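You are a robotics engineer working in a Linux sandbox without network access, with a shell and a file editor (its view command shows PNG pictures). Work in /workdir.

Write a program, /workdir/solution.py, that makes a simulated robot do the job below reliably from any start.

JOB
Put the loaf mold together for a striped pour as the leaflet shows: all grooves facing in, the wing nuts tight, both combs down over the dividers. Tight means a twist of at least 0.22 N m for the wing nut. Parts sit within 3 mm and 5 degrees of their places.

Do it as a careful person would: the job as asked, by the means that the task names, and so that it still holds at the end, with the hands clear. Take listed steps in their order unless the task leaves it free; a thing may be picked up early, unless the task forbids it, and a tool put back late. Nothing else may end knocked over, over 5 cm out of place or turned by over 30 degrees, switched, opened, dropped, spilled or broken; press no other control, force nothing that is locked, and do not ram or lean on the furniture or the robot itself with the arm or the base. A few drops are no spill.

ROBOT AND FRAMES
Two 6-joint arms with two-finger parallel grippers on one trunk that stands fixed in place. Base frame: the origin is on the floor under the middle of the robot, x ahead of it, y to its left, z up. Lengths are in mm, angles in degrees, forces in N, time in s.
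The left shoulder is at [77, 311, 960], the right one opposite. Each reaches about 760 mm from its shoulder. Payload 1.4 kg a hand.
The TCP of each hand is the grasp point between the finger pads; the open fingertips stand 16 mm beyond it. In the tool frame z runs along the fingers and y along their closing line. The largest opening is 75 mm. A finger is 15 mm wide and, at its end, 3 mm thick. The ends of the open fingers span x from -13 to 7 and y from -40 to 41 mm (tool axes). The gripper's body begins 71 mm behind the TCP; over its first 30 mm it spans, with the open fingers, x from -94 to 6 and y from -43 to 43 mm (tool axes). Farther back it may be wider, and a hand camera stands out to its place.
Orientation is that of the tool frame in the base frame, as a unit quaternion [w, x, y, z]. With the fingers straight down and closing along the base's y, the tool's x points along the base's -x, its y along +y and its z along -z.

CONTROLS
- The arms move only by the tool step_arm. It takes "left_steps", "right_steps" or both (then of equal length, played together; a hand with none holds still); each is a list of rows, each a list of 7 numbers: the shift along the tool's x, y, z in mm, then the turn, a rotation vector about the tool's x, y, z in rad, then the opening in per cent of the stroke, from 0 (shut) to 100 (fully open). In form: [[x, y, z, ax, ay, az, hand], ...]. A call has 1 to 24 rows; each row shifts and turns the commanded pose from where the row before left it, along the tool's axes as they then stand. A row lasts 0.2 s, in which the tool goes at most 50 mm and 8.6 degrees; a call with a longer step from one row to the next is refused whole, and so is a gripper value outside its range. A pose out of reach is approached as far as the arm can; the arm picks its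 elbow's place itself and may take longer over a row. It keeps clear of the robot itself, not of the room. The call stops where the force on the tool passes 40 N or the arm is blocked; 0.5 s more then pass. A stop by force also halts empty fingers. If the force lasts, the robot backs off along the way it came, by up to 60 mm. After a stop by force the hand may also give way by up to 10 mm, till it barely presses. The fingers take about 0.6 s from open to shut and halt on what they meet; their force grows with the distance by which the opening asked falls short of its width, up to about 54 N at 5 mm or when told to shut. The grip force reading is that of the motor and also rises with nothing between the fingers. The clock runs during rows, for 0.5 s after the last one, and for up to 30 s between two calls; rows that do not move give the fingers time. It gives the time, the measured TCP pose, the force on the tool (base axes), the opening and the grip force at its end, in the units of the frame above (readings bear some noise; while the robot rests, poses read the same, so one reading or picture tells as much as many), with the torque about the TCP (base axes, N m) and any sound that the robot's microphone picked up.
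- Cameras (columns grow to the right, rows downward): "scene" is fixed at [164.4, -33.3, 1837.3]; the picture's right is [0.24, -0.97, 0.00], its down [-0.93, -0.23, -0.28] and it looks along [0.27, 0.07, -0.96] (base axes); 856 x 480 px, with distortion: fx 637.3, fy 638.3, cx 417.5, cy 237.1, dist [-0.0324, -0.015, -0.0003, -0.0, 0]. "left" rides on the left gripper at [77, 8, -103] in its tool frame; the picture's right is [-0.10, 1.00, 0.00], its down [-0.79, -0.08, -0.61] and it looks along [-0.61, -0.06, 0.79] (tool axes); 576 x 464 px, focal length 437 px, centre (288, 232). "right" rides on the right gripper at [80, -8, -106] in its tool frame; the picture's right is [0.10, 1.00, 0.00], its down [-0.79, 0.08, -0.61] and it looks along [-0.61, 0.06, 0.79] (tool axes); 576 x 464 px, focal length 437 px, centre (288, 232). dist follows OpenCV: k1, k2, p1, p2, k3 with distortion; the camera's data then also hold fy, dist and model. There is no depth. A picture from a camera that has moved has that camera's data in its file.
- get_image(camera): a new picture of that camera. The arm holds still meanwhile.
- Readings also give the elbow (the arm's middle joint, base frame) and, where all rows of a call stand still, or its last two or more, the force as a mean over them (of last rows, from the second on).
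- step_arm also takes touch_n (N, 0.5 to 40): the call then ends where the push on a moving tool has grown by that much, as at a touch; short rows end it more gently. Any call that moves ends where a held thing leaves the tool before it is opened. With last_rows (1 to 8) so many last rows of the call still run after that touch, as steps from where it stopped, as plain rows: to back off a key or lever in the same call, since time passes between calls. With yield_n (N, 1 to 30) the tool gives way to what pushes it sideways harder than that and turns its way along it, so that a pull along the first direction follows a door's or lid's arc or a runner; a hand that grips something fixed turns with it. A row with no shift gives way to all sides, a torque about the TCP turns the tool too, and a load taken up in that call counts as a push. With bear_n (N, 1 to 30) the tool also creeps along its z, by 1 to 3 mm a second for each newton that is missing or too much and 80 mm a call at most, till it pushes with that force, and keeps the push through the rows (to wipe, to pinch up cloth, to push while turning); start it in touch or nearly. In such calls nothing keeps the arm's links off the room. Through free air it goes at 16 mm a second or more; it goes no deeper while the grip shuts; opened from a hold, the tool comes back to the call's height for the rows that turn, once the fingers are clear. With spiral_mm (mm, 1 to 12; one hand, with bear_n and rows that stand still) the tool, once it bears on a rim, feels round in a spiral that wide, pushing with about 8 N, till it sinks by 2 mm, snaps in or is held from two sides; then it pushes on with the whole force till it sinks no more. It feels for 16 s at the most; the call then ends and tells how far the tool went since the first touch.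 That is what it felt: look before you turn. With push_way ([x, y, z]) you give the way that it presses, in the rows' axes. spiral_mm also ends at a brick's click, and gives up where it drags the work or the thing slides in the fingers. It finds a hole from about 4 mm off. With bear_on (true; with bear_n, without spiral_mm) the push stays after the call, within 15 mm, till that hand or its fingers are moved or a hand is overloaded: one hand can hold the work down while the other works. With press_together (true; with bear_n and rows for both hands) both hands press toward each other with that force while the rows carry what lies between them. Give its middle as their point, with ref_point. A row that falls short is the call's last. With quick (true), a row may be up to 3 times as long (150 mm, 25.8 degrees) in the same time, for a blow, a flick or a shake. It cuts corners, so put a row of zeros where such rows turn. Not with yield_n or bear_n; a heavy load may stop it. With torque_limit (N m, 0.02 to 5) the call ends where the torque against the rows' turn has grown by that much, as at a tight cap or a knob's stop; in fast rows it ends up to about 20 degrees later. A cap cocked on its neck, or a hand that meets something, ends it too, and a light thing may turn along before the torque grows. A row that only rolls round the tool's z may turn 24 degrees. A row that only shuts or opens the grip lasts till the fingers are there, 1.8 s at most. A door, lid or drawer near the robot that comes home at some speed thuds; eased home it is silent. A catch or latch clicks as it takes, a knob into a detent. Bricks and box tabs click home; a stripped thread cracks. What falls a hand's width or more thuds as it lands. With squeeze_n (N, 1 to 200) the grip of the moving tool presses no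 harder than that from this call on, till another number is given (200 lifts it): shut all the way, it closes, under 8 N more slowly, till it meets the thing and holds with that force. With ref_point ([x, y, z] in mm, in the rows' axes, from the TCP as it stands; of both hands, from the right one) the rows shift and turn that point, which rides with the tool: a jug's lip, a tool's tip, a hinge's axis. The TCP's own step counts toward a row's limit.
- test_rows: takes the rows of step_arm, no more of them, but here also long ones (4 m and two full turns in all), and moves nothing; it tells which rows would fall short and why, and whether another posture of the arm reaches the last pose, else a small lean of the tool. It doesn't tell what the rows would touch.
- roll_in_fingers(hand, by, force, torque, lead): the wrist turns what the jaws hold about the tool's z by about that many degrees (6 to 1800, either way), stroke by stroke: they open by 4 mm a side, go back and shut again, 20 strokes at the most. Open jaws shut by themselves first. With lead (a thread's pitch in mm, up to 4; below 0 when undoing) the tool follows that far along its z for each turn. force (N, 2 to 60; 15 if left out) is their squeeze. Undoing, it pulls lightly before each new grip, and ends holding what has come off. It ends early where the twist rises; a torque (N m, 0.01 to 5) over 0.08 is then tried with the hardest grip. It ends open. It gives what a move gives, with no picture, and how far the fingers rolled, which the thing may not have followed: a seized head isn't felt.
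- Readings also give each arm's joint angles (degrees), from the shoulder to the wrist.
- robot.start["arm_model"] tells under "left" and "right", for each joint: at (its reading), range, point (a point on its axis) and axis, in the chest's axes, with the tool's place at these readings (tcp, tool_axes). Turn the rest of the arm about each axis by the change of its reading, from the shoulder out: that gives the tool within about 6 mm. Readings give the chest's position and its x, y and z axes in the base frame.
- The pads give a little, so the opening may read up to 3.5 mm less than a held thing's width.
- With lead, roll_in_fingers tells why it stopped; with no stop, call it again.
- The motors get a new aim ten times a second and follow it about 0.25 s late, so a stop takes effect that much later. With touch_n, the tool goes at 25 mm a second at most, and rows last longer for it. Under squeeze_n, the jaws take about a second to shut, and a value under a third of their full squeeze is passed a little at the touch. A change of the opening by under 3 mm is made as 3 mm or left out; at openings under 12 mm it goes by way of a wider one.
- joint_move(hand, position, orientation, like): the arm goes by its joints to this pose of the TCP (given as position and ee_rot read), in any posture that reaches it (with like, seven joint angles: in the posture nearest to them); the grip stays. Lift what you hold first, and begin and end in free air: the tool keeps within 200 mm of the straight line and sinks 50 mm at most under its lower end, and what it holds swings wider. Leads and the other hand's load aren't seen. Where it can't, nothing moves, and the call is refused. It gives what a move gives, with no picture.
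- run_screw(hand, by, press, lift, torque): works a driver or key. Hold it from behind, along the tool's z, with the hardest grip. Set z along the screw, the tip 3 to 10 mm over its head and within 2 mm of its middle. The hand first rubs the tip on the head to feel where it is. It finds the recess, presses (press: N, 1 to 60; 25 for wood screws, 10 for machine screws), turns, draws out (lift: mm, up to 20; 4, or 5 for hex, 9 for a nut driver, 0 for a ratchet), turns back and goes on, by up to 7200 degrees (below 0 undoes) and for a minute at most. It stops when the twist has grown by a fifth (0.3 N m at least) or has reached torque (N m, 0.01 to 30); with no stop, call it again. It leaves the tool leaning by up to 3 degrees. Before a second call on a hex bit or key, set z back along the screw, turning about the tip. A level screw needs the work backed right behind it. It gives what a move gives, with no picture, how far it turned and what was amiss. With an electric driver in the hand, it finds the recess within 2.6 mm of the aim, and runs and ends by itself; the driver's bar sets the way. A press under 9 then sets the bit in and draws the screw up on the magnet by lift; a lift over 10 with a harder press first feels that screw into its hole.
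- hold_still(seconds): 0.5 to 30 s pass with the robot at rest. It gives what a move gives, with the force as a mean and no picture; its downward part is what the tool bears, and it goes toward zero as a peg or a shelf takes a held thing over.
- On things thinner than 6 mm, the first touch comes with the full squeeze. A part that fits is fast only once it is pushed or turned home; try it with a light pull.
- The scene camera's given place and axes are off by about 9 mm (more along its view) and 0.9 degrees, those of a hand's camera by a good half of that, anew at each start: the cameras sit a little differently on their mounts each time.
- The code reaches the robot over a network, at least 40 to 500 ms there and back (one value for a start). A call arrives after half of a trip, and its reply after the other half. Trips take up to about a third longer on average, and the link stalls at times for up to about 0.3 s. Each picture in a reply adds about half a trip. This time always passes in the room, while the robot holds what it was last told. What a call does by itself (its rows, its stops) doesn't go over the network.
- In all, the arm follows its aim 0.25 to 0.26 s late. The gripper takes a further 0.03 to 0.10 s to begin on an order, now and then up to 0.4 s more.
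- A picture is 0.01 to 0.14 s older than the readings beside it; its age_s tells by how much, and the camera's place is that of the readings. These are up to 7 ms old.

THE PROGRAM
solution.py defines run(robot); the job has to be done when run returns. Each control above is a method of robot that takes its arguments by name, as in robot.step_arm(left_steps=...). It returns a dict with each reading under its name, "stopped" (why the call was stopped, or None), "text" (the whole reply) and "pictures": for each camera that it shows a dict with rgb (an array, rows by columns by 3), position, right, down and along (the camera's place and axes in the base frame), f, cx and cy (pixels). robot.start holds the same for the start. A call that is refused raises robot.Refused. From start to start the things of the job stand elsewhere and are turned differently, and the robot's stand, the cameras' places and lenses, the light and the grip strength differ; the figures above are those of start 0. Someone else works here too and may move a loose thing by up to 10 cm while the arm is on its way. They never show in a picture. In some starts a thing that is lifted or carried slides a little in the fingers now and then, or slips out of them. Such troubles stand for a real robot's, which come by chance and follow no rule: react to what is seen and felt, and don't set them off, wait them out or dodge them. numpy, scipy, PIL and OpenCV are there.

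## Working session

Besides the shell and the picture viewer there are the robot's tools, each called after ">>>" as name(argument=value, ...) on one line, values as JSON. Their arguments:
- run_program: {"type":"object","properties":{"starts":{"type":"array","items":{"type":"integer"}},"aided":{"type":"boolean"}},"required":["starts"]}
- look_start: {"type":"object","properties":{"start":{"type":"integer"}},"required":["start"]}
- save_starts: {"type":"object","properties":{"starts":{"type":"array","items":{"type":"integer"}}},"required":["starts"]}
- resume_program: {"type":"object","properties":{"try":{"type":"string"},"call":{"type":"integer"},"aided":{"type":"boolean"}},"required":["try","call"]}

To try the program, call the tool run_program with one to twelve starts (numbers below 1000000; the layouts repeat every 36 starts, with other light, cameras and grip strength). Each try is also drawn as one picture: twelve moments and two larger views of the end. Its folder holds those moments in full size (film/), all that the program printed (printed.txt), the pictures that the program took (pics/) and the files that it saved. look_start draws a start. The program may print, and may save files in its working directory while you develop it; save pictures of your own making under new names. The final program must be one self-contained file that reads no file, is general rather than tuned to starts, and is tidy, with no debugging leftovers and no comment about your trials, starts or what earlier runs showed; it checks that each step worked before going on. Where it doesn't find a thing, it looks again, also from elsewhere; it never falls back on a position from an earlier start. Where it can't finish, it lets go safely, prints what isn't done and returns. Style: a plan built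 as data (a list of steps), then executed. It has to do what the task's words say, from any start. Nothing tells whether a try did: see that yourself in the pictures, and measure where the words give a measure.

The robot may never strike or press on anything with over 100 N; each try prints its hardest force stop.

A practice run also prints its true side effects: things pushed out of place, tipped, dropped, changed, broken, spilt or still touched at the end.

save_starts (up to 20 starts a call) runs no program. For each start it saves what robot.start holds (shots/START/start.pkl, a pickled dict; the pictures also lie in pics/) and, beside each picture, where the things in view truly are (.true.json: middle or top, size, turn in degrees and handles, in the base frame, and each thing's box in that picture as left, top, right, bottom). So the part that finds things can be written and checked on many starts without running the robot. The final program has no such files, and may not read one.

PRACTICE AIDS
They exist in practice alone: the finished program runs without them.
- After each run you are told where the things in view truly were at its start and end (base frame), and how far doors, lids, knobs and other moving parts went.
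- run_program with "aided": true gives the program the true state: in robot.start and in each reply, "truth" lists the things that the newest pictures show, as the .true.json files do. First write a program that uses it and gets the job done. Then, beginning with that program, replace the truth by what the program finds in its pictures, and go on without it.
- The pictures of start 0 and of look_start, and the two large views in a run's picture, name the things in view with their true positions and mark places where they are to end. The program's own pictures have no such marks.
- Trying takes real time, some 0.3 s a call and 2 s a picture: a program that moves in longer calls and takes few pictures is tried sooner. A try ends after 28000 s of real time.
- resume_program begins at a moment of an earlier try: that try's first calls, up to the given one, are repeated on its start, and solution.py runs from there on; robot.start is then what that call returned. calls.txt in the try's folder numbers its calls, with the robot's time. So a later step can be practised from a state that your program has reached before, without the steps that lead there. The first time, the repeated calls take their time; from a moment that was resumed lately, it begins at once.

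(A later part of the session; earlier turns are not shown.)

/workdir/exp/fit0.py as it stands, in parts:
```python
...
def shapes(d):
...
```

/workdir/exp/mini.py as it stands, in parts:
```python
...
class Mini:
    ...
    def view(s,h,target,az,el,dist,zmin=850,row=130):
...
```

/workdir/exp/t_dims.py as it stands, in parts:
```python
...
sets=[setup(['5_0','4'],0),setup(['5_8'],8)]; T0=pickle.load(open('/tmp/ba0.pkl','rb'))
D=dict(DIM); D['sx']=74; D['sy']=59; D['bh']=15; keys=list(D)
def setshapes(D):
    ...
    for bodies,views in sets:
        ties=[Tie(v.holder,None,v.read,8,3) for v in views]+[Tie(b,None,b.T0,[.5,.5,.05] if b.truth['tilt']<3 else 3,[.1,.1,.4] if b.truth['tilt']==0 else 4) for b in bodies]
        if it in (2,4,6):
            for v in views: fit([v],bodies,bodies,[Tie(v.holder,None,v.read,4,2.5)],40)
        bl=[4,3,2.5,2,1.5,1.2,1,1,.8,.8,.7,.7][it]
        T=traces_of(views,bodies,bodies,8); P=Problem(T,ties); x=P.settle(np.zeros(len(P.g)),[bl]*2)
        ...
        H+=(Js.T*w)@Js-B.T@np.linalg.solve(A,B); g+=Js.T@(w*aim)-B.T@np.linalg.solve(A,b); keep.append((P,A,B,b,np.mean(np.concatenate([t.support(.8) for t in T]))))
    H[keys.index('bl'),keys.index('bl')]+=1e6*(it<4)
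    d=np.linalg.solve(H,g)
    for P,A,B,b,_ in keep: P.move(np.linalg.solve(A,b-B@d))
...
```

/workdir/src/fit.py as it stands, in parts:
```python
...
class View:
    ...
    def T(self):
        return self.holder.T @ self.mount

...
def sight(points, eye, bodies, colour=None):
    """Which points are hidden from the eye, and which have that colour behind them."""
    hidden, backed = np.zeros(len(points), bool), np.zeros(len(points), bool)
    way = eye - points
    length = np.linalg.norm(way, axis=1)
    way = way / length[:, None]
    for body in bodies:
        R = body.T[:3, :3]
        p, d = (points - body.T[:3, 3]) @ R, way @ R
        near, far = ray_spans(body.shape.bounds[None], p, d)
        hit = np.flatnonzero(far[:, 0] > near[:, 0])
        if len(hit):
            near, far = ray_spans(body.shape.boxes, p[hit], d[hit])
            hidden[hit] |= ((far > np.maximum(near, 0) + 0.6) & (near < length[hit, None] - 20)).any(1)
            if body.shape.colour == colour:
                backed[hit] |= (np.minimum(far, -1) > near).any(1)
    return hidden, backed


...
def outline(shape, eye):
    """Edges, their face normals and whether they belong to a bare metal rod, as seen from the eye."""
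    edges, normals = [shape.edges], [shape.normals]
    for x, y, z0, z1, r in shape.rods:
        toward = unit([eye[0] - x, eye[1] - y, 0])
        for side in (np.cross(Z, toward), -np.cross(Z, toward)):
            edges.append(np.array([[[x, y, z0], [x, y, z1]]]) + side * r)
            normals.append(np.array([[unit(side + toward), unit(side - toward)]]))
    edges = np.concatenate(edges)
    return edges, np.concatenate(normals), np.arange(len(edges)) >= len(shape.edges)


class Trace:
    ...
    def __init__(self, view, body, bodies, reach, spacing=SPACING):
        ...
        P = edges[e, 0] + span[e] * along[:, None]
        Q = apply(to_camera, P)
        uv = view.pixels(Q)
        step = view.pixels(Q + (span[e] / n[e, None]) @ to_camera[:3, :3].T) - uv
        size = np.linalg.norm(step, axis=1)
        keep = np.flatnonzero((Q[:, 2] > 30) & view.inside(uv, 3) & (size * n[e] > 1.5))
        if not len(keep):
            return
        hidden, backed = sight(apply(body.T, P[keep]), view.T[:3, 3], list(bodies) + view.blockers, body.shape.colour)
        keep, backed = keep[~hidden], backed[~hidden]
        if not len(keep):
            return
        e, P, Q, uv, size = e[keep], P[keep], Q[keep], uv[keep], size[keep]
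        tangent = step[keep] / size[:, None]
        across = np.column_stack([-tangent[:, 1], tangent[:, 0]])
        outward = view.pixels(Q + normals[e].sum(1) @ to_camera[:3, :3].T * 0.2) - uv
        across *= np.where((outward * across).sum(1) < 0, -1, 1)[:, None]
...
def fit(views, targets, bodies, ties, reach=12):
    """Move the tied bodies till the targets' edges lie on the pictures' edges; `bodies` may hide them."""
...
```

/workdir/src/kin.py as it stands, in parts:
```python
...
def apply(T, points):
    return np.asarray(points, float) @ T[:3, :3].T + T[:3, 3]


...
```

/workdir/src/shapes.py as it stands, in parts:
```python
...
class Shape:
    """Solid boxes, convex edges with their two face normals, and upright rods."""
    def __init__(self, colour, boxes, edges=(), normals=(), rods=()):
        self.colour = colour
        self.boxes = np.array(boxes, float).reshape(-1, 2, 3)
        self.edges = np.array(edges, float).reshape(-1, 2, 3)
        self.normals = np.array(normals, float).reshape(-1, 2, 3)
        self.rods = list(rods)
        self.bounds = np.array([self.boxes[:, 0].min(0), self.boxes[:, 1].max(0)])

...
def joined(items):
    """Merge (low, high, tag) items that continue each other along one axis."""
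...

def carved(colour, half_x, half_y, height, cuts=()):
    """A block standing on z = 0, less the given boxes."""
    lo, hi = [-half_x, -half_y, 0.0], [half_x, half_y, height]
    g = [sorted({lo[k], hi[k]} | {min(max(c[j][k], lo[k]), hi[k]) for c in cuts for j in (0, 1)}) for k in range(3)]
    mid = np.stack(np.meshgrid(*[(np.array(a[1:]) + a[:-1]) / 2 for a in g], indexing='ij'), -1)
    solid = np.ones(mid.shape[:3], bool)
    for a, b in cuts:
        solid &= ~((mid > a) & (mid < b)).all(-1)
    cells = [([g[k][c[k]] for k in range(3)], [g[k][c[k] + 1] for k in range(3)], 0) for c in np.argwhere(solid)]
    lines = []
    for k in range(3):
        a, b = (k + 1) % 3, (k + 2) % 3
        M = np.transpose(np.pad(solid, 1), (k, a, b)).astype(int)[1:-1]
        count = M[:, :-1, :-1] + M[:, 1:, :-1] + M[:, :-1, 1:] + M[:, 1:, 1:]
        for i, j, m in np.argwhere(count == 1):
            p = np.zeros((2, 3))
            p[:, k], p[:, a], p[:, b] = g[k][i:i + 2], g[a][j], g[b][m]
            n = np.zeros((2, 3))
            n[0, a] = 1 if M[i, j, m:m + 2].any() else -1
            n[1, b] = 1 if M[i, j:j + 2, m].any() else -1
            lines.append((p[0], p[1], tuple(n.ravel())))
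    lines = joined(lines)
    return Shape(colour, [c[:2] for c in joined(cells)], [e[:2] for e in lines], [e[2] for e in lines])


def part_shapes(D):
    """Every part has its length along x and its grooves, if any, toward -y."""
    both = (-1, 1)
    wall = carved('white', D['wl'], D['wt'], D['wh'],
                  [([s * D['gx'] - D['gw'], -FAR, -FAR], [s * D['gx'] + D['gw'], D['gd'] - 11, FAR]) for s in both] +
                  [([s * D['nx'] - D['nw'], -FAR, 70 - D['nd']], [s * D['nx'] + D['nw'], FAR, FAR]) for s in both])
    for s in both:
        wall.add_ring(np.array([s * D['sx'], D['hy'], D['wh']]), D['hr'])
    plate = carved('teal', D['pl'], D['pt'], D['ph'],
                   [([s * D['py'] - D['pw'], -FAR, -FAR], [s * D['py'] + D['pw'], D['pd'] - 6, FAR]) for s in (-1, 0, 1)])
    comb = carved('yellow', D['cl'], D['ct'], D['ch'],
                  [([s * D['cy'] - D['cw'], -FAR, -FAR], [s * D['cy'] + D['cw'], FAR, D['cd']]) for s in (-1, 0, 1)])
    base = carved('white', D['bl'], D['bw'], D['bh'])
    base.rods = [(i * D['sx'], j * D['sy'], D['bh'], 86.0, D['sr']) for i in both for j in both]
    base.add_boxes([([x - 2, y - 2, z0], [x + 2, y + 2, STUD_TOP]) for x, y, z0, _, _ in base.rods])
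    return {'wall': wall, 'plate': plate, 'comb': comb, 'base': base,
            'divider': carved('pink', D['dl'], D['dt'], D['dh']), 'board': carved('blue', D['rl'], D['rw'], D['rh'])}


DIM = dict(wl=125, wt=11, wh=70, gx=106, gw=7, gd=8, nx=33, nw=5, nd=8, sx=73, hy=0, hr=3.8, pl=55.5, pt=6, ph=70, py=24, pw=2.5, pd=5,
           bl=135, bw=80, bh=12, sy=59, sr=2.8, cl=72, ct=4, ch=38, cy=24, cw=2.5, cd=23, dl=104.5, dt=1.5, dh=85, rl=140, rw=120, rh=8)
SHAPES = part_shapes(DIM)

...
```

View /workdir/pics/a.png

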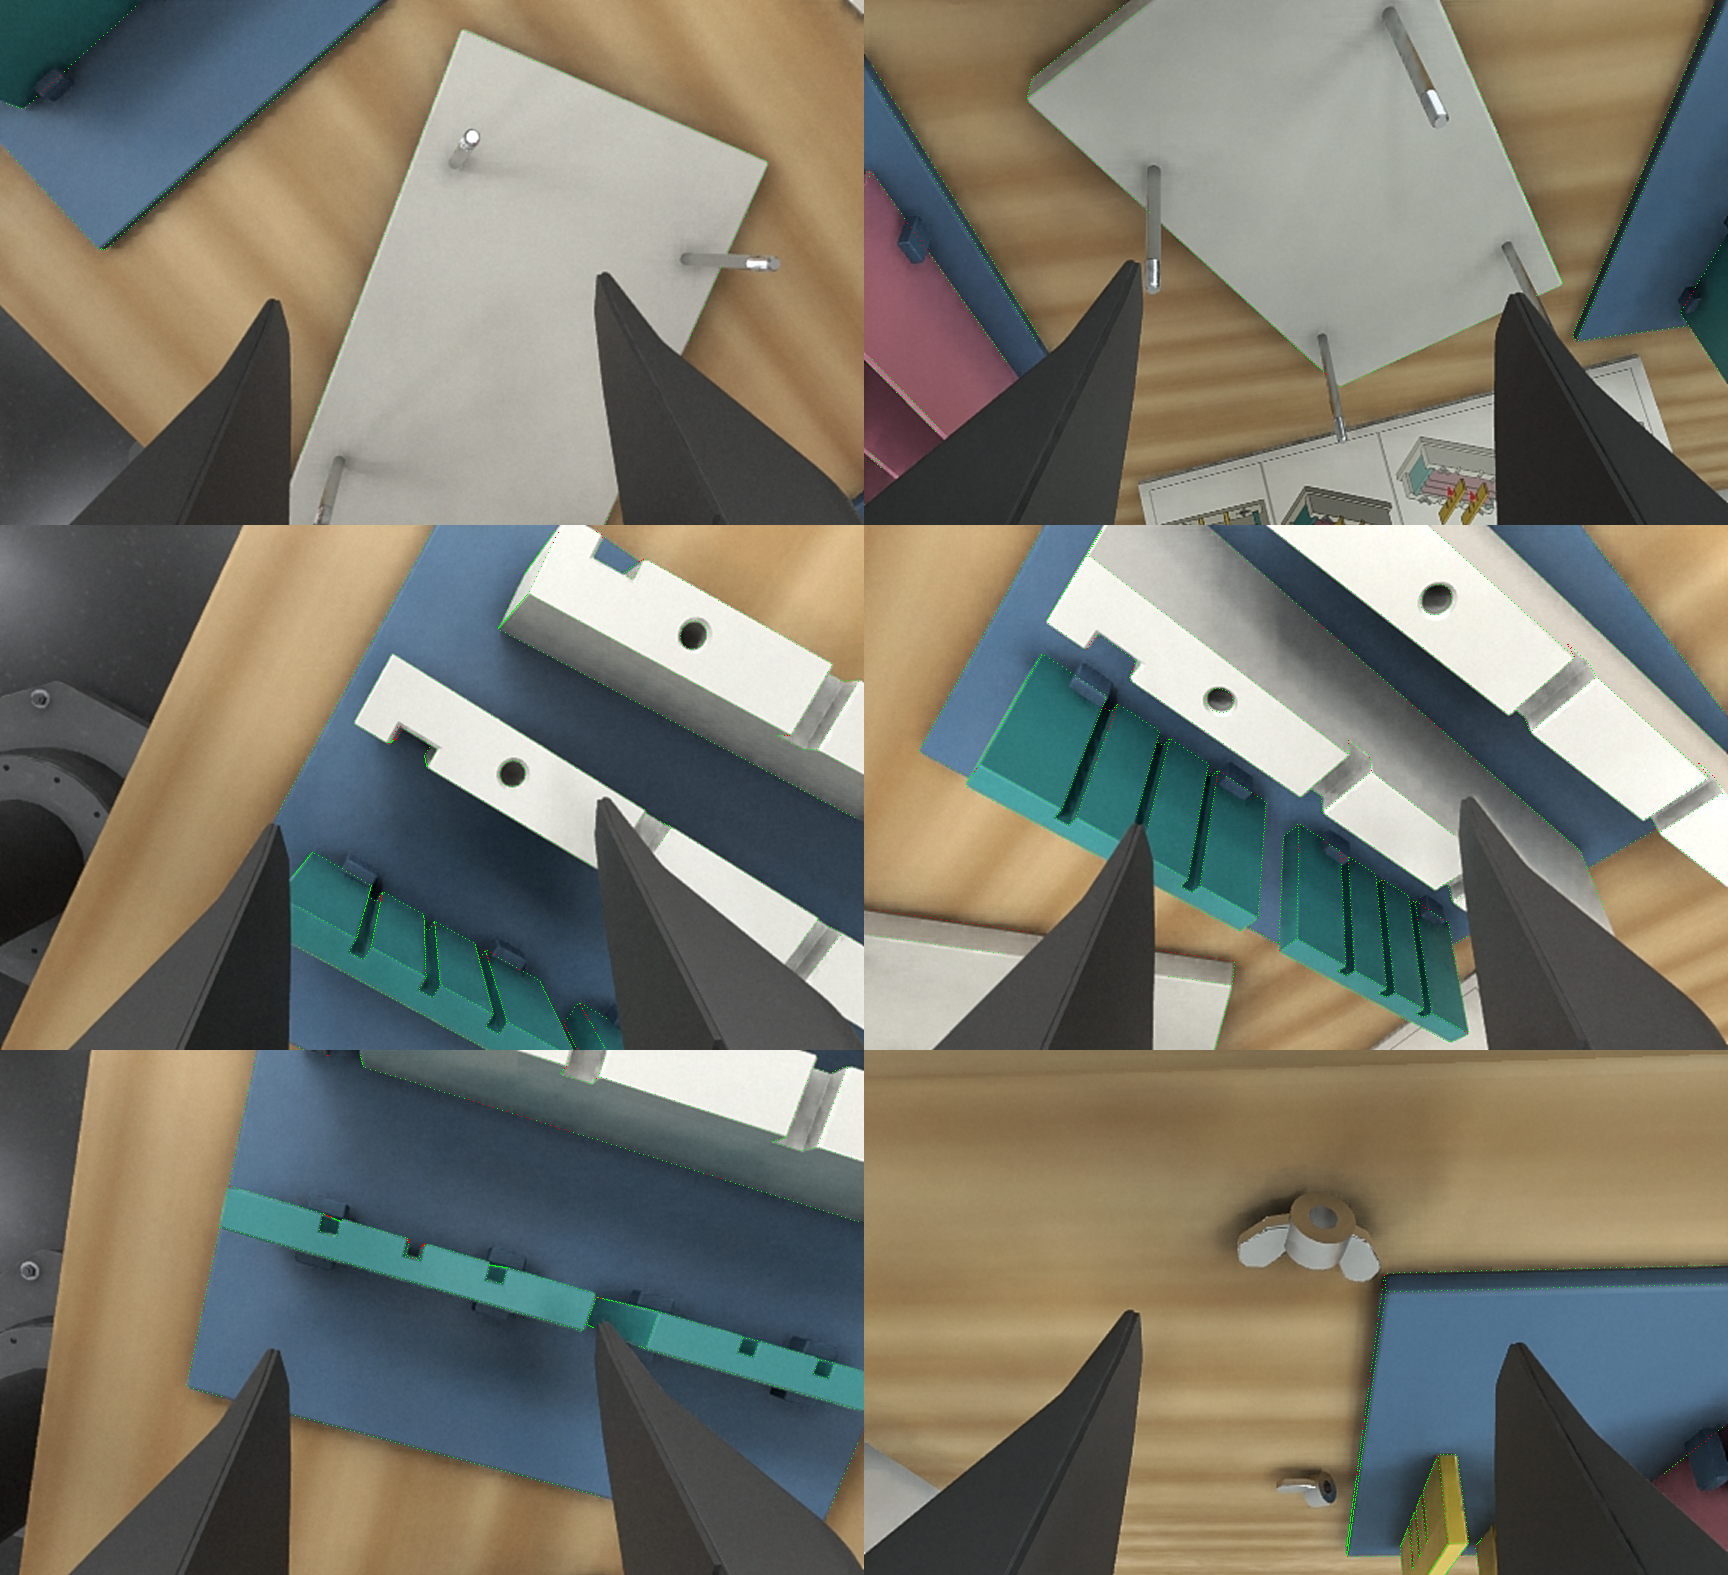

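```bash
cd /workdir; python3 - <<'E'
s=open('src/fit.py').read()
s=s.replace("""    edges, normals = [shape.edges], [shape.normals]
""","""    corner = shape.normals.sum(1)
    way = eye - shape.edges.mean(1)
    tangent_point = np.cross(shape.edges[:, 1] - shape.edges[:, 0], way)
    tangent_point *= np.sign((tangent_point * corner).sum(1))[:, None]
    crease = (np.einsum('ijk,ik->ij', shape.normals, way) > 0).all(1)
    bulge = np.where(crease[:, None], corner, tangent_point)
    bulge = bulge / (np.linalg.norm(bulge, axis=1, keepdims=True) + 1e-9) - corner
    square = np.abs((shape.normals[:, 0] * shape.normals[:, 1]).sum(1)) < 0.01
    edges, normals = [shape.edges + (shape.rounding * bulge * square[:, None])[:, None]], [shape.normals]
""")
s=s.replace("hidden[hit] |= ((far > np.maximum(near, 0) + 0.6) &","hidden[hit] |= ((far > np.maximum(near, 0) + 0.6) &")
s=s.replace("""        hidden, backed = sight(apply(body.T, P[keep]), view.T[:3, 3],""","""        proud = P[keep] + normals[e[keep]].sum(1) * body.shape.rounding
        hidden, backed = sight(apply(body.T, proud), view.T[:3, 3],""")
open('src/fit.py','w').write(s)
s=open('src/shapes.py').read()
s=s.replace("        self.rods = list(rods)\n","        self.rods, self.rounding = list(rods), 0.0\n")
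s=s.replace("def carved(colour, half_x, half_y, height, cuts=()):","def carved(colour, half_x, half_y, height, rounding, cuts=()):")
s=s.replace("""    return Shape(colour, [c[:2] for c in joined(cells)], [e[:2] for e in lines], [e[2] for e in lines])""","""    shape = Shape(colour, [c[:2] for c in joined(cells)], [e[:2] for e in lines], [e[2] for e in lines])
    shape.rounding = rounding
    return shape""")
s=s.replace("D['wh'],\n","D['wh'], D['wr'],\n").replace("D['ph'],\n","D['ph'], D['pr'],\n").replace("D['ch'],\n","D['ch'], D['cr'],\n").replace("D['bw'], D['bh'])","D['bw'], D['bh'], D['br'])").replace("D['dh'])","D['dh'], D['dr'])").replace("D['rh'])","D['rh'], D['rr'])")
s=s.replace("D['bh'], 86.0, D['sr']","D['bh'], 97.0, D['sr']")
i=s.index("DIM = dict"); j=s.index("SHAPES = ")
s=s[:i]+"""DIM = dict(wl=125, wt=11, wh=70, gx=107, gw=6.5, gd=6, nx=33, nw=4.7, nd=8, sx=78, hy=0, hr=3.8, pl=55.5, pt=6, ph=70, py=25, pw=2.4, pd=5,
           bl=135, bw=80, bh=18, sy=61, sr=2.7, cl=72, ct=4, ch=38, cy=25, cw=2.6, cd=24, dl=104.5, dt=1.5, dh=85, rl=140, rw=120, rh=8,
           wr=.1, pr=.7, cr=.7, br=1, dr=.5, rr=1.2)
"""+s[j:]
open('src/shapes.py','w').write(s)
s=open('exp/t_dims.py').read()
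s=s.replace("D['sx']=74; D['sy']=59; D['bh']=15; ","")
s=s.replace("    H[keys.index('bl'),keys.index('bl')]+=1e6*(it<4)\n","    for k in ('bl','bw','wl','rl','rw'): H[keys.index(k),keys.index(k)]+=1e7\n    H[-1,-1]+=1e7*(it<8)\n")
s=s.replace("bl=[4,3,2.5,2,1.5,1.2,1,1,.8,.8,.7,.7][it]","bl=[2,2,1.5,1.5,1.2,1.2,1,1,.8,.8,.7,.7][it]").replace("if it in (2,4,6):","if it in (0,2):")
s=s.replace("[.5,.5,.05] if b.truth['tilt']<3 else 3,[.1,.1,.4]","[.5,.5,.02] if b.truth['tilt']<3 else 3,[.02,.02,.4]")
open('exp/t_dims.py','w').write(s)
E
python3 exp/t_dims.py | tail -28 | head -16
```

```text
2 [0.86, 0.84] [436.6 436.6] {'wl': 125.0, 'wt': 11.04, 'wh': 68.82, 'gx': 107.08, 'gw': 6.52, 'gd': 6.07, 'nx': 33.01, 'nw': 4.76, 'nd': 8.9, 'sx': 78.13, 'hy': -0.04, 'hr': 3.86, 'pl': 55.09, 'pt': 5.74, 'ph': 68.52, 'py': 25.06, 'pw': 2.52, 'pd': 5.23, 'bl': 135.0, 'bw': 80.0, 'bh': 18.33, 'sy': 61.01, 'sr': 2.71, 'cl': 71.95, 'ct': 4.07, 'ch': 36.77, 'cy': 25.09, 'cw': 2.61, 'cd': 22.86, 'dl': 104.68, 'dt': 1.39, 'dh': 83.93, 'rl': 140.0, 'rw': 120.0, 'rh': 5.75, 'wr': -0.32, 'pr': 0.02, 'cr': 0.66, 'br': 0.61, 'dr': 0.35, 'rr': -0.26}
5 [0.87, 0.85] [436.6 436.6] {'wl': 125.0, 'wt': 11.05, 'wh': 69.0, 'gx': 107.06, 'gw': 6.49, 'gd': 6.02, 'nx': 33.02, 'nw': 4.75, 'nd': 8.78, 'sx': 78.09, 'hy': 0.01, 'hr': 3.86, 'pl': 55.1, 'pt': 5.78, 'ph': 68.76, 'py': 25.04, 'pw': 2.53, 'pd': 5.23, 'bl': 135.0, 'bw': 80.0, 'bh': 18.52, 'sy': 61.03, 'sr': 2.79, 'cl': 71.83, 'ct': 4.01, 'ch': 36.84, 'cy': 25.06, 'cw': 2.73, 'cd': 23.21, 'dl': 104.57, 'dt': 1.41, 'dh': 83.93, 'rl': 140.0, 'rw': 120.0, 'rh': 5.99, 'wr': -0.24, 'pr': 0.18, 'cr': 0.49, 'br': 0.77, 'dr': 0.22, 'rr': -0.12}
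8 [0.87, 0.86] [436.29 436.29] {'wl': 125.0, 'wt': 11.06, 'wh': 69.02, 'gx': 107.05, 'gw': 6.47, 'gd': 5.98, 'nx': 33.03, 'nw': 4.74, 'nd': 8.81, 'sx': 78.08, 'hy': -0.02, 'hr': 3.84, 'pl': 55.1, 'pt': 5.78, 'ph': 68.83, 'py': 25.03, 'pw': 2.55, 'pd': 5.24, 'bl': 135.0, 'bw': 80.0, 'bh': 18.58, 'sy': 61.06, 'sr': 2.85, 'cl': 71.87, 'ct': 4.06, 'ch': 36.96, 'cy': 25.05, 'cw': 2.73, 'cd': 23.21, 'dl': 104.53, 'dt': 1.44, 'dh': 83.96, 'rl': 140.0, 'rw': 120.0, 'rh': 6.11, 'wr': -0.23, 'pr': 0.2, 'cr': 0.7, 'br': 0.72, 'dr': 0.27, 'rr': -0.01}
11 [0.88, 0.86] [436.26 436.26] {'wl': 125.0, 'wt': 11.06, 'wh': 69.03, 'gx': 107.07, 'gw': 6.48, 'gd': 5.98, 'nx': 33.03, 'nw': 4.76, 'nd': 8.86, 'sx': 78.09, 'hy': -0.03, 'hr': 3.83, 'pl': 55.11, 'pt': 5.8, 'ph': 68.89, 'py': 25.03, 'pw': 2.54, 'pd': 5.23, 'bl': 135.0, 'bw': 80.0, 'bh': 18.72, 'sy': 61.08, 'sr': 2.88, 'cl': 71.92, 'ct': 4.08, 'ch': 37.01, 'cy': 25.05, 'cw': 2.73, 'cd': 23.21, 'dl': 104.57, 'dt': 1.46, 'dh': 84.07, 'rl': 140.0, 'rw': 120.0, 'rh': 6.19, 'wr': -0.26, 'pr': 0.26, 'cr': 0.77, 'br': 0.61, 'dr': 0.36, 'rr': 0.04}
base [ 0.32  0.57  0.14 -0.02 -0.03  0.25]
wall [ 0.03 -1.22 -0.   -0.02  0.    0.31]
plate [-0.05 -0.94 -0.03 -0.01  0.   -0.31]
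wall [-0.59  1.59 -0.01  0.01 -0.   -0.27]
plate [ 0.11 -0.88 -0.01 -0.01  0.   -0.32]
divider [ 0.15 -1.77 -0.04 -2.38 -0.2   0.05]
divider [ 0.1  -1.92 -0.01 -2.44 -0.13  0.01]
divider [ 0.05 -2.08  0.   -2.53 -0.08  0.01]
comb [ 0.01  0.02  0.01 -0.03 -0.02  0.01]
comb [ 0.   -0.11  0.   -0.02 -0.01  0.01]
board [-0.07  1.89 -0.01  0.06  0.02 -0.3 ]
board [ 0.05  0.13 -0.04 -0.05 -0.04  0.  ]
```

```bash
cd /workdir; ls; wc -l src/*.py tools/*.py exp/*.py; ls runs
```

```text
exp
pics
runs
shots
solution.py
src
start0
tools
  343 src/fit.py
   59 src/gripper.py
  166 src/kin.py
  110 src/shapes.py
   31 tools/dbg.py
   17 tools/mont.py
   27 exp/e1.py
   19 exp/e2.py
   33 exp/e3.py
   69 exp/fit0.py
   56 exp/mini.py
   25 exp/t_ba.py
    7 exp/t_class.py
   42 exp/t_dims.py
   28 exp/t_finger0.py
   51 exp/t_finger1.py
 1083 total
003_start0
004_start0
005_start0
005_start8
```

```bash
cd /workdir; cat src/kin.py src/shapes.py
```

```text
import math
import time
import numpy as np
import cv2
from scipy.spatial.transform import Rotation

# ---------------------------------------------------------------- frames

X, Y, Z = np.eye(3)


def unit(v):
    v = np.asarray(v, float)
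    return v / (np.linalg.norm(v) + 1e-12)


def rot(v):
    """Rotation matrix of a rotation vector in radians."""
    return cv2.Rodrigues(np.asarray(v, float).reshape(3, 1))[0]


def rotvec(R):
    return Rotation.from_matrix(R).as_rotvec()


def turn(axis, degrees):
    return rot(unit(axis) * math.radians(degrees))


def frame(R=None, p=(0, 0, 0)):
    T = np.eye(4)
    if R is not None:
        T[:3, :3] = R
    T[:3, 3] = p
    return T


def inv(T):
    return frame(T[:3, :3].T, -T[:3, :3].T @ T[:3, 3])


def apply(T, points):
    return np.asarray(points, float) @ T[:3, :3].T + T[:3, 3]


def shifted(T, d):
    return frame(T[:3, :3], T[:3, 3] + np.asarray(d, float))


def turned_about(T, R, point):
    point = np.asarray(point, float)
    return frame(R @ T[:3, :3], R @ (T[:3, 3] - point) + point)


def between(A, B, s):
    R = rot(s * rotvec(B[:3, :3] @ A[:3, :3].T)) @ A[:3, :3]
    return frame(R, A[:3, 3] + s * (B[:3, 3] - A[:3, 3]))


def apart(A, B):
    """Distance in mm and angle in degrees between two frames."""
    c = (np.trace(A[:3, :3].T @ B[:3, :3]) - 1) / 2
    return float(np.linalg.norm(A[:3, 3] - B[:3, 3])), math.degrees(math.acos(min(1, max(-1, c))))


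def heading(v):
    return math.degrees(math.atan2(v[1], v[0]))


def wrap(a, period=360.0):
    return (a + period / 2) % period - period / 2


def level(degrees):
    return np.array([math.cos(math.radians(degrees)), math.sin(math.radians(degrees)), 0.0])


def axes_zy(z, y):
    z = unit(z)
    y = unit(y - z * (np.asarray(y, float) @ z))
    return np.column_stack([np.cross(y, z), y, z])


# ---------------------------------------------------------------- arms

SIDE = {'left': -1, 'right': 1}
OTHER = {'left': 'right', 'right': 'left'}
LIMITS = np.array([[-148, 173], [-88, 118], [2, 175], [-88, 88], [2, 178], [-118, 118]], float)
UPPER, FORE, FORE_BEND = 264.0, math.hypot(245, 60), math.atan2(60, 245)
WRIST, HAND, CRANK = 74.0, 166.3, 44.0
TOOL_DOWN = np.diag([-1.0, 1.0, -1.0])


def shoulder(hand):
    return np.array([60.0, -300.0 * SIDE[hand], 960.0])


def _rx(a):
    c, s = math.cos(a), math.sin(a)
    return np.array([[1, 0, 0], [0, c, -s], [0, s, c]])


def _ry(a):
    c, s = math.cos(a), math.sin(a)
    return np.array([[c, 0, s], [0, 1, 0], [-s, 0, c]])


def _rz(a):
    c, s = math.cos(a), math.sin(a)
    return np.array([[c, -s, 0], [s, c, 0], [0, 0, 1]])


def chain(hand, q):
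    """Tool frame, joint points and joint axes for six joint angles."""
    s = SIDE[hand]
    a = np.radians(q)
    R0 = _rz(s * a[0])
    p0 = shoulder(hand)
    p1 = p0 + R0[:, 0] * 20
    R1 = R0 @ _ry(a[1])
    p2 = p1 + R1[:, 2] * UPPER
    R2 = R1 @ _ry(a[2] - math.pi / 2)
    p3 = p2 + R2 @ [245.0, 0, 60.0]
    R3 = R2 @ _ry(a[3] - math.pi / 2)
    p4 = p3 - R3[:, 2] * WRIST
    R4 = R3 @ _rx(-s * (a[4] - math.pi / 2))
    R5 = R4 @ _rz(-s * a[5])
    T = frame(R5 @ TOOL_DOWN, p4 + R5 @ [-CRANK, 0, -HAND])
    y = R0[:, 1]
    return T, np.array([p0, p1, p2, p3, p4, p4]), np.array([s * Z, y, y, y, -s * R3[:, 0], -s * R4[:, 2]])


def forward(hand, q):
    return chain(hand, q)[0]


def inverse(hand, T):
    """Elbow-up joint angles for a tool frame, or None beyond the arm's length."""
    s = SIDE[hand]
    R5 = T[:3, :3] @ TOOL_DOWN
    w = T[:3, 3] - R5 @ [-CRANK, 0, -HAND] - shoulder(hand)
    az = math.atan2(w[1], w[0])
    M = _rz(-az) @ R5
    pitch = math.atan2(M[0, 2], M[2, 2])
    M = _ry(-pitch) @ M
    yaw = math.atan2(-M[1, 2], M[2, 2])
    M = _rx(-yaw) @ M
    roll = math.atan2(M[1, 0], M[0, 0])
    r = math.hypot(w[0], w[1]) - 20 + WRIST * math.sin(pitch)
    h = w[2] + WRIST * math.cos(pitch)
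    c = (r * r + h * h - UPPER ** 2 - FORE ** 2) / (2 * UPPER * FORE)
    if abs(c) > 1:
        return None
    bend = math.acos(c)
    a1 = math.atan2(r, h) - math.atan2(FORE * math.sin(bend), UPPER + FORE * c)
    a2 = bend + FORE_BEND
    q = np.degrees([s * az, a1, a2, pitch + math.pi - a1 - a2, math.pi / 2 - s * yaw, -s * roll])
    q[3] = wrap(q[3])
    return q


def slack(q):
    """Degrees left to the nearest joint limit; a nearly straight elbow counts as one."""
    if q is None:
        return -99.0
    return float(min((q - LIMITS[:, 0]).min(), (LIMITS[:, 1] - q).min(), (q[2] - 25) * 0.5))

# ---------------------------------------------------------------- shapes of the parts

TABLE = 740.0
BOARD_THICK = 8.0
BASE_THICK = 12.0
WALL_HIGH = 70.0
STUD_X, STUD_Y, STUD_TOP = 75.0, 59.0, 98.0
GROOVE_X, NOTCH_X, NOTCH_DEEP = 106.0, 33.0, 8.0
LANE = 24.0
FAR = 999.0


class Shape:
    """Solid boxes, convex edges with their two face normals, and upright rods."""

    def __init__(self, colour, boxes, edges=(), normals=(), rods=()):
        self.colour = colour
        self.boxes = np.array(boxes, float).reshape(-1, 2, 3)
        self.edges = np.array(edges, float).reshape(-1, 2, 3)
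        self.normals = np.array(normals, float).reshape(-1, 2, 3)
        self.rods, self.rounding = list(rods), 0.0
        self.bounds = np.array([self.boxes[:, 0].min(0), self.boxes[:, 1].max(0)])

    def add_ring(self, centre, radius, axis=Z, sides=12):
        u = unit(np.cross(axis, X if abs(axis[0]) < 0.9 else Y))
        a = np.arange(sides + 1) * 2 * np.pi / sides
        p = centre + radius * 1.02 * (np.outer(np.cos(a), u) + np.outer(np.sin(a), np.cross(axis, u)))
        self.edges = np.concatenate([self.edges, np.stack([p[:-1], p[1:]], 1)])
        self.normals = np.concatenate([self.normals, np.tile(axis, (sides, 2, 1))])

    def add_boxes(self, boxes):
        self.boxes = np.concatenate([self.boxes, np.array(boxes, float)])
        self.bounds = np.array([self.boxes[:, 0].min(0), self.boxes[:, 1].max(0)])


def joined(items):
    """Merge (low, high, tag) items that continue each other along one axis."""
    for k in (2, 1, 0):
        rest = [j for j in range(3) if j != k]
        merged = []
        for lo, hi, tag in sorted(items, key=lambda it: it[0][k]):
            for m in merged:
                if m[2] == tag and m[1][k] == lo[k] and all(m[0][j] == lo[j] and m[1][j] == hi[j] for j in rest):
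                    m[1][k] = hi[k]
                    break
            else:
                merged.append((list(lo), list(hi), tag))
        items = merged
    return items


def carved(colour, half_x, half_y, height, rounding, cuts=()):
    """A block standing on z = 0, less the given boxes."""
    lo, hi = [-half_x, -half_y, 0.0], [half_x, half_y, height]
    g = [sorted({lo[k], hi[k]} | {min(max(c[j][k], lo[k]), hi[k]) for c in cuts for j in (0, 1)}) for k in range(3)]
    mid = np.stack(np.meshgrid(*[(np.array(a[1:]) + a[:-1]) / 2 for a in g], indexing='ij'), -1)
    solid = np.ones(mid.shape[:3], bool)
    for a, b in cuts:
        solid &= ~((mid > a) & (mid < b)).all(-1)
    cells = [([g[k][c[k]] for k in range(3)], [g[k][c[k] + 1] for k in range(3)], 0) for c in np.argwhere(solid)]
    lines = []
    for k in range(3):
        a, b = (k + 1) % 3, (k + 2) % 3
        M = np.transpose(np.pad(solid, 1), (k, a, b)).astype(int)[1:-1]
        count = M[:, :-1, :-1] + M[:, 1:, :-1] + M[:, :-1, 1:] + M[:, 1:, 1:]
        for i, j, m in np.argwhere(count == 1):
            p = np.zeros((2, 3))
            p[:, k], p[:, a], p[:, b] = g[k][i:i + 2], g[a][j], g[b][m]
            n = np.zeros((2, 3))
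            n[0, a] = 1 if M[i, j, m:m + 2].any() else -1
            n[1, b] = 1 if M[i, j:j + 2, m].any() else -1
            lines.append((p[0], p[1], tuple(n.ravel())))
    lines = joined(lines)
    shape = Shape(colour, [c[:2] for c in joined(cells)], [e[:2] for e in lines], [e[2] for e in lines])
    shape.rounding = rounding
    return shape


def part_shapes(D):
    """Every part has its length along x and its grooves, if any, toward -y."""
    both = (-1, 1)
    wall = carved('white', D['wl'], D['wt'], D['wh'], D['wr'],
                  [([s * D['gx'] - D['gw'], -FAR, -FAR], [s * D['gx'] + D['gw'], D['gd'] - 11, FAR]) for s in both] +
                  [([s * D['nx'] - D['nw'], -FAR, 70 - D['nd']], [s * D['nx'] + D['nw'], FAR, FAR]) for s in both])
    for s in both:
        wall.add_ring(np.array([s * D['sx'], D['hy'], D['wh']]), D['hr'])
    plate = carved('teal', D['pl'], D['pt'], D['ph'], D['pr'],
                   [([s * D['py'] - D['pw'], -FAR, -FAR], [s * D['py'] + D['pw'], D['pd'] - 6, FAR]) for s in (-1, 0, 1)])
    comb = carved('yellow', D['cl'], D['ct'], D['ch'], D['cr'],
                  [([s * D['cy'] - D['cw'], -FAR, -FAR], [s * D['cy'] + D['cw'], FAR, D['cd']]) for s in (-1, 0, 1)])
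    base = carved('white', D['bl'], D['bw'], D['bh'], D['br'])
    base.rods = [(i * D['sx'], j * D['sy'], D['bh'], 97.0, D['sr']) for i in both for j in both]
    base.add_boxes([([x - 2, y - 2, z0], [x + 2, y + 2, STUD_TOP]) for x, y, z0, _, _ in base.rods])
    return {'wall': wall, 'plate': plate, 'comb': comb, 'base': base,
            'divider': carved('pink', D['dl'], D['dt'], D['dh'], D['dr']), 'board': carved('blue', D['rl'], D['rw'], D['rh'], D['rr'])}


DIM = dict(wl=125, wt=11, wh=70, gx=107, gw=6.5, gd=6, nx=33, nw=4.7, nd=8, sx=78, hy=0, hr=3.8, pl=55.5, pt=6, ph=70, py=25, pw=2.4, pd=5,
           bl=135, bw=80, bh=18, sy=61, sr=2.7, cl=72, ct=4, ch=38, cy=25, cw=2.6, cd=24, dl=104.5, dt=1.5, dh=85, rl=140, rw=120, rh=8,
           wr=.1, pr=.7, cr=.7, br=1, dr=.5, rr=1.2)
SHAPES = part_shapes(DIM)


class Body:
    """Something with a pose: a part, a finger, or a bare frame such as a tool."""

    def __init__(self, kind, T, shape=None):
        self.kind, self.T = kind, T
        self.shape = shape or SHAPES.get(kind)
```

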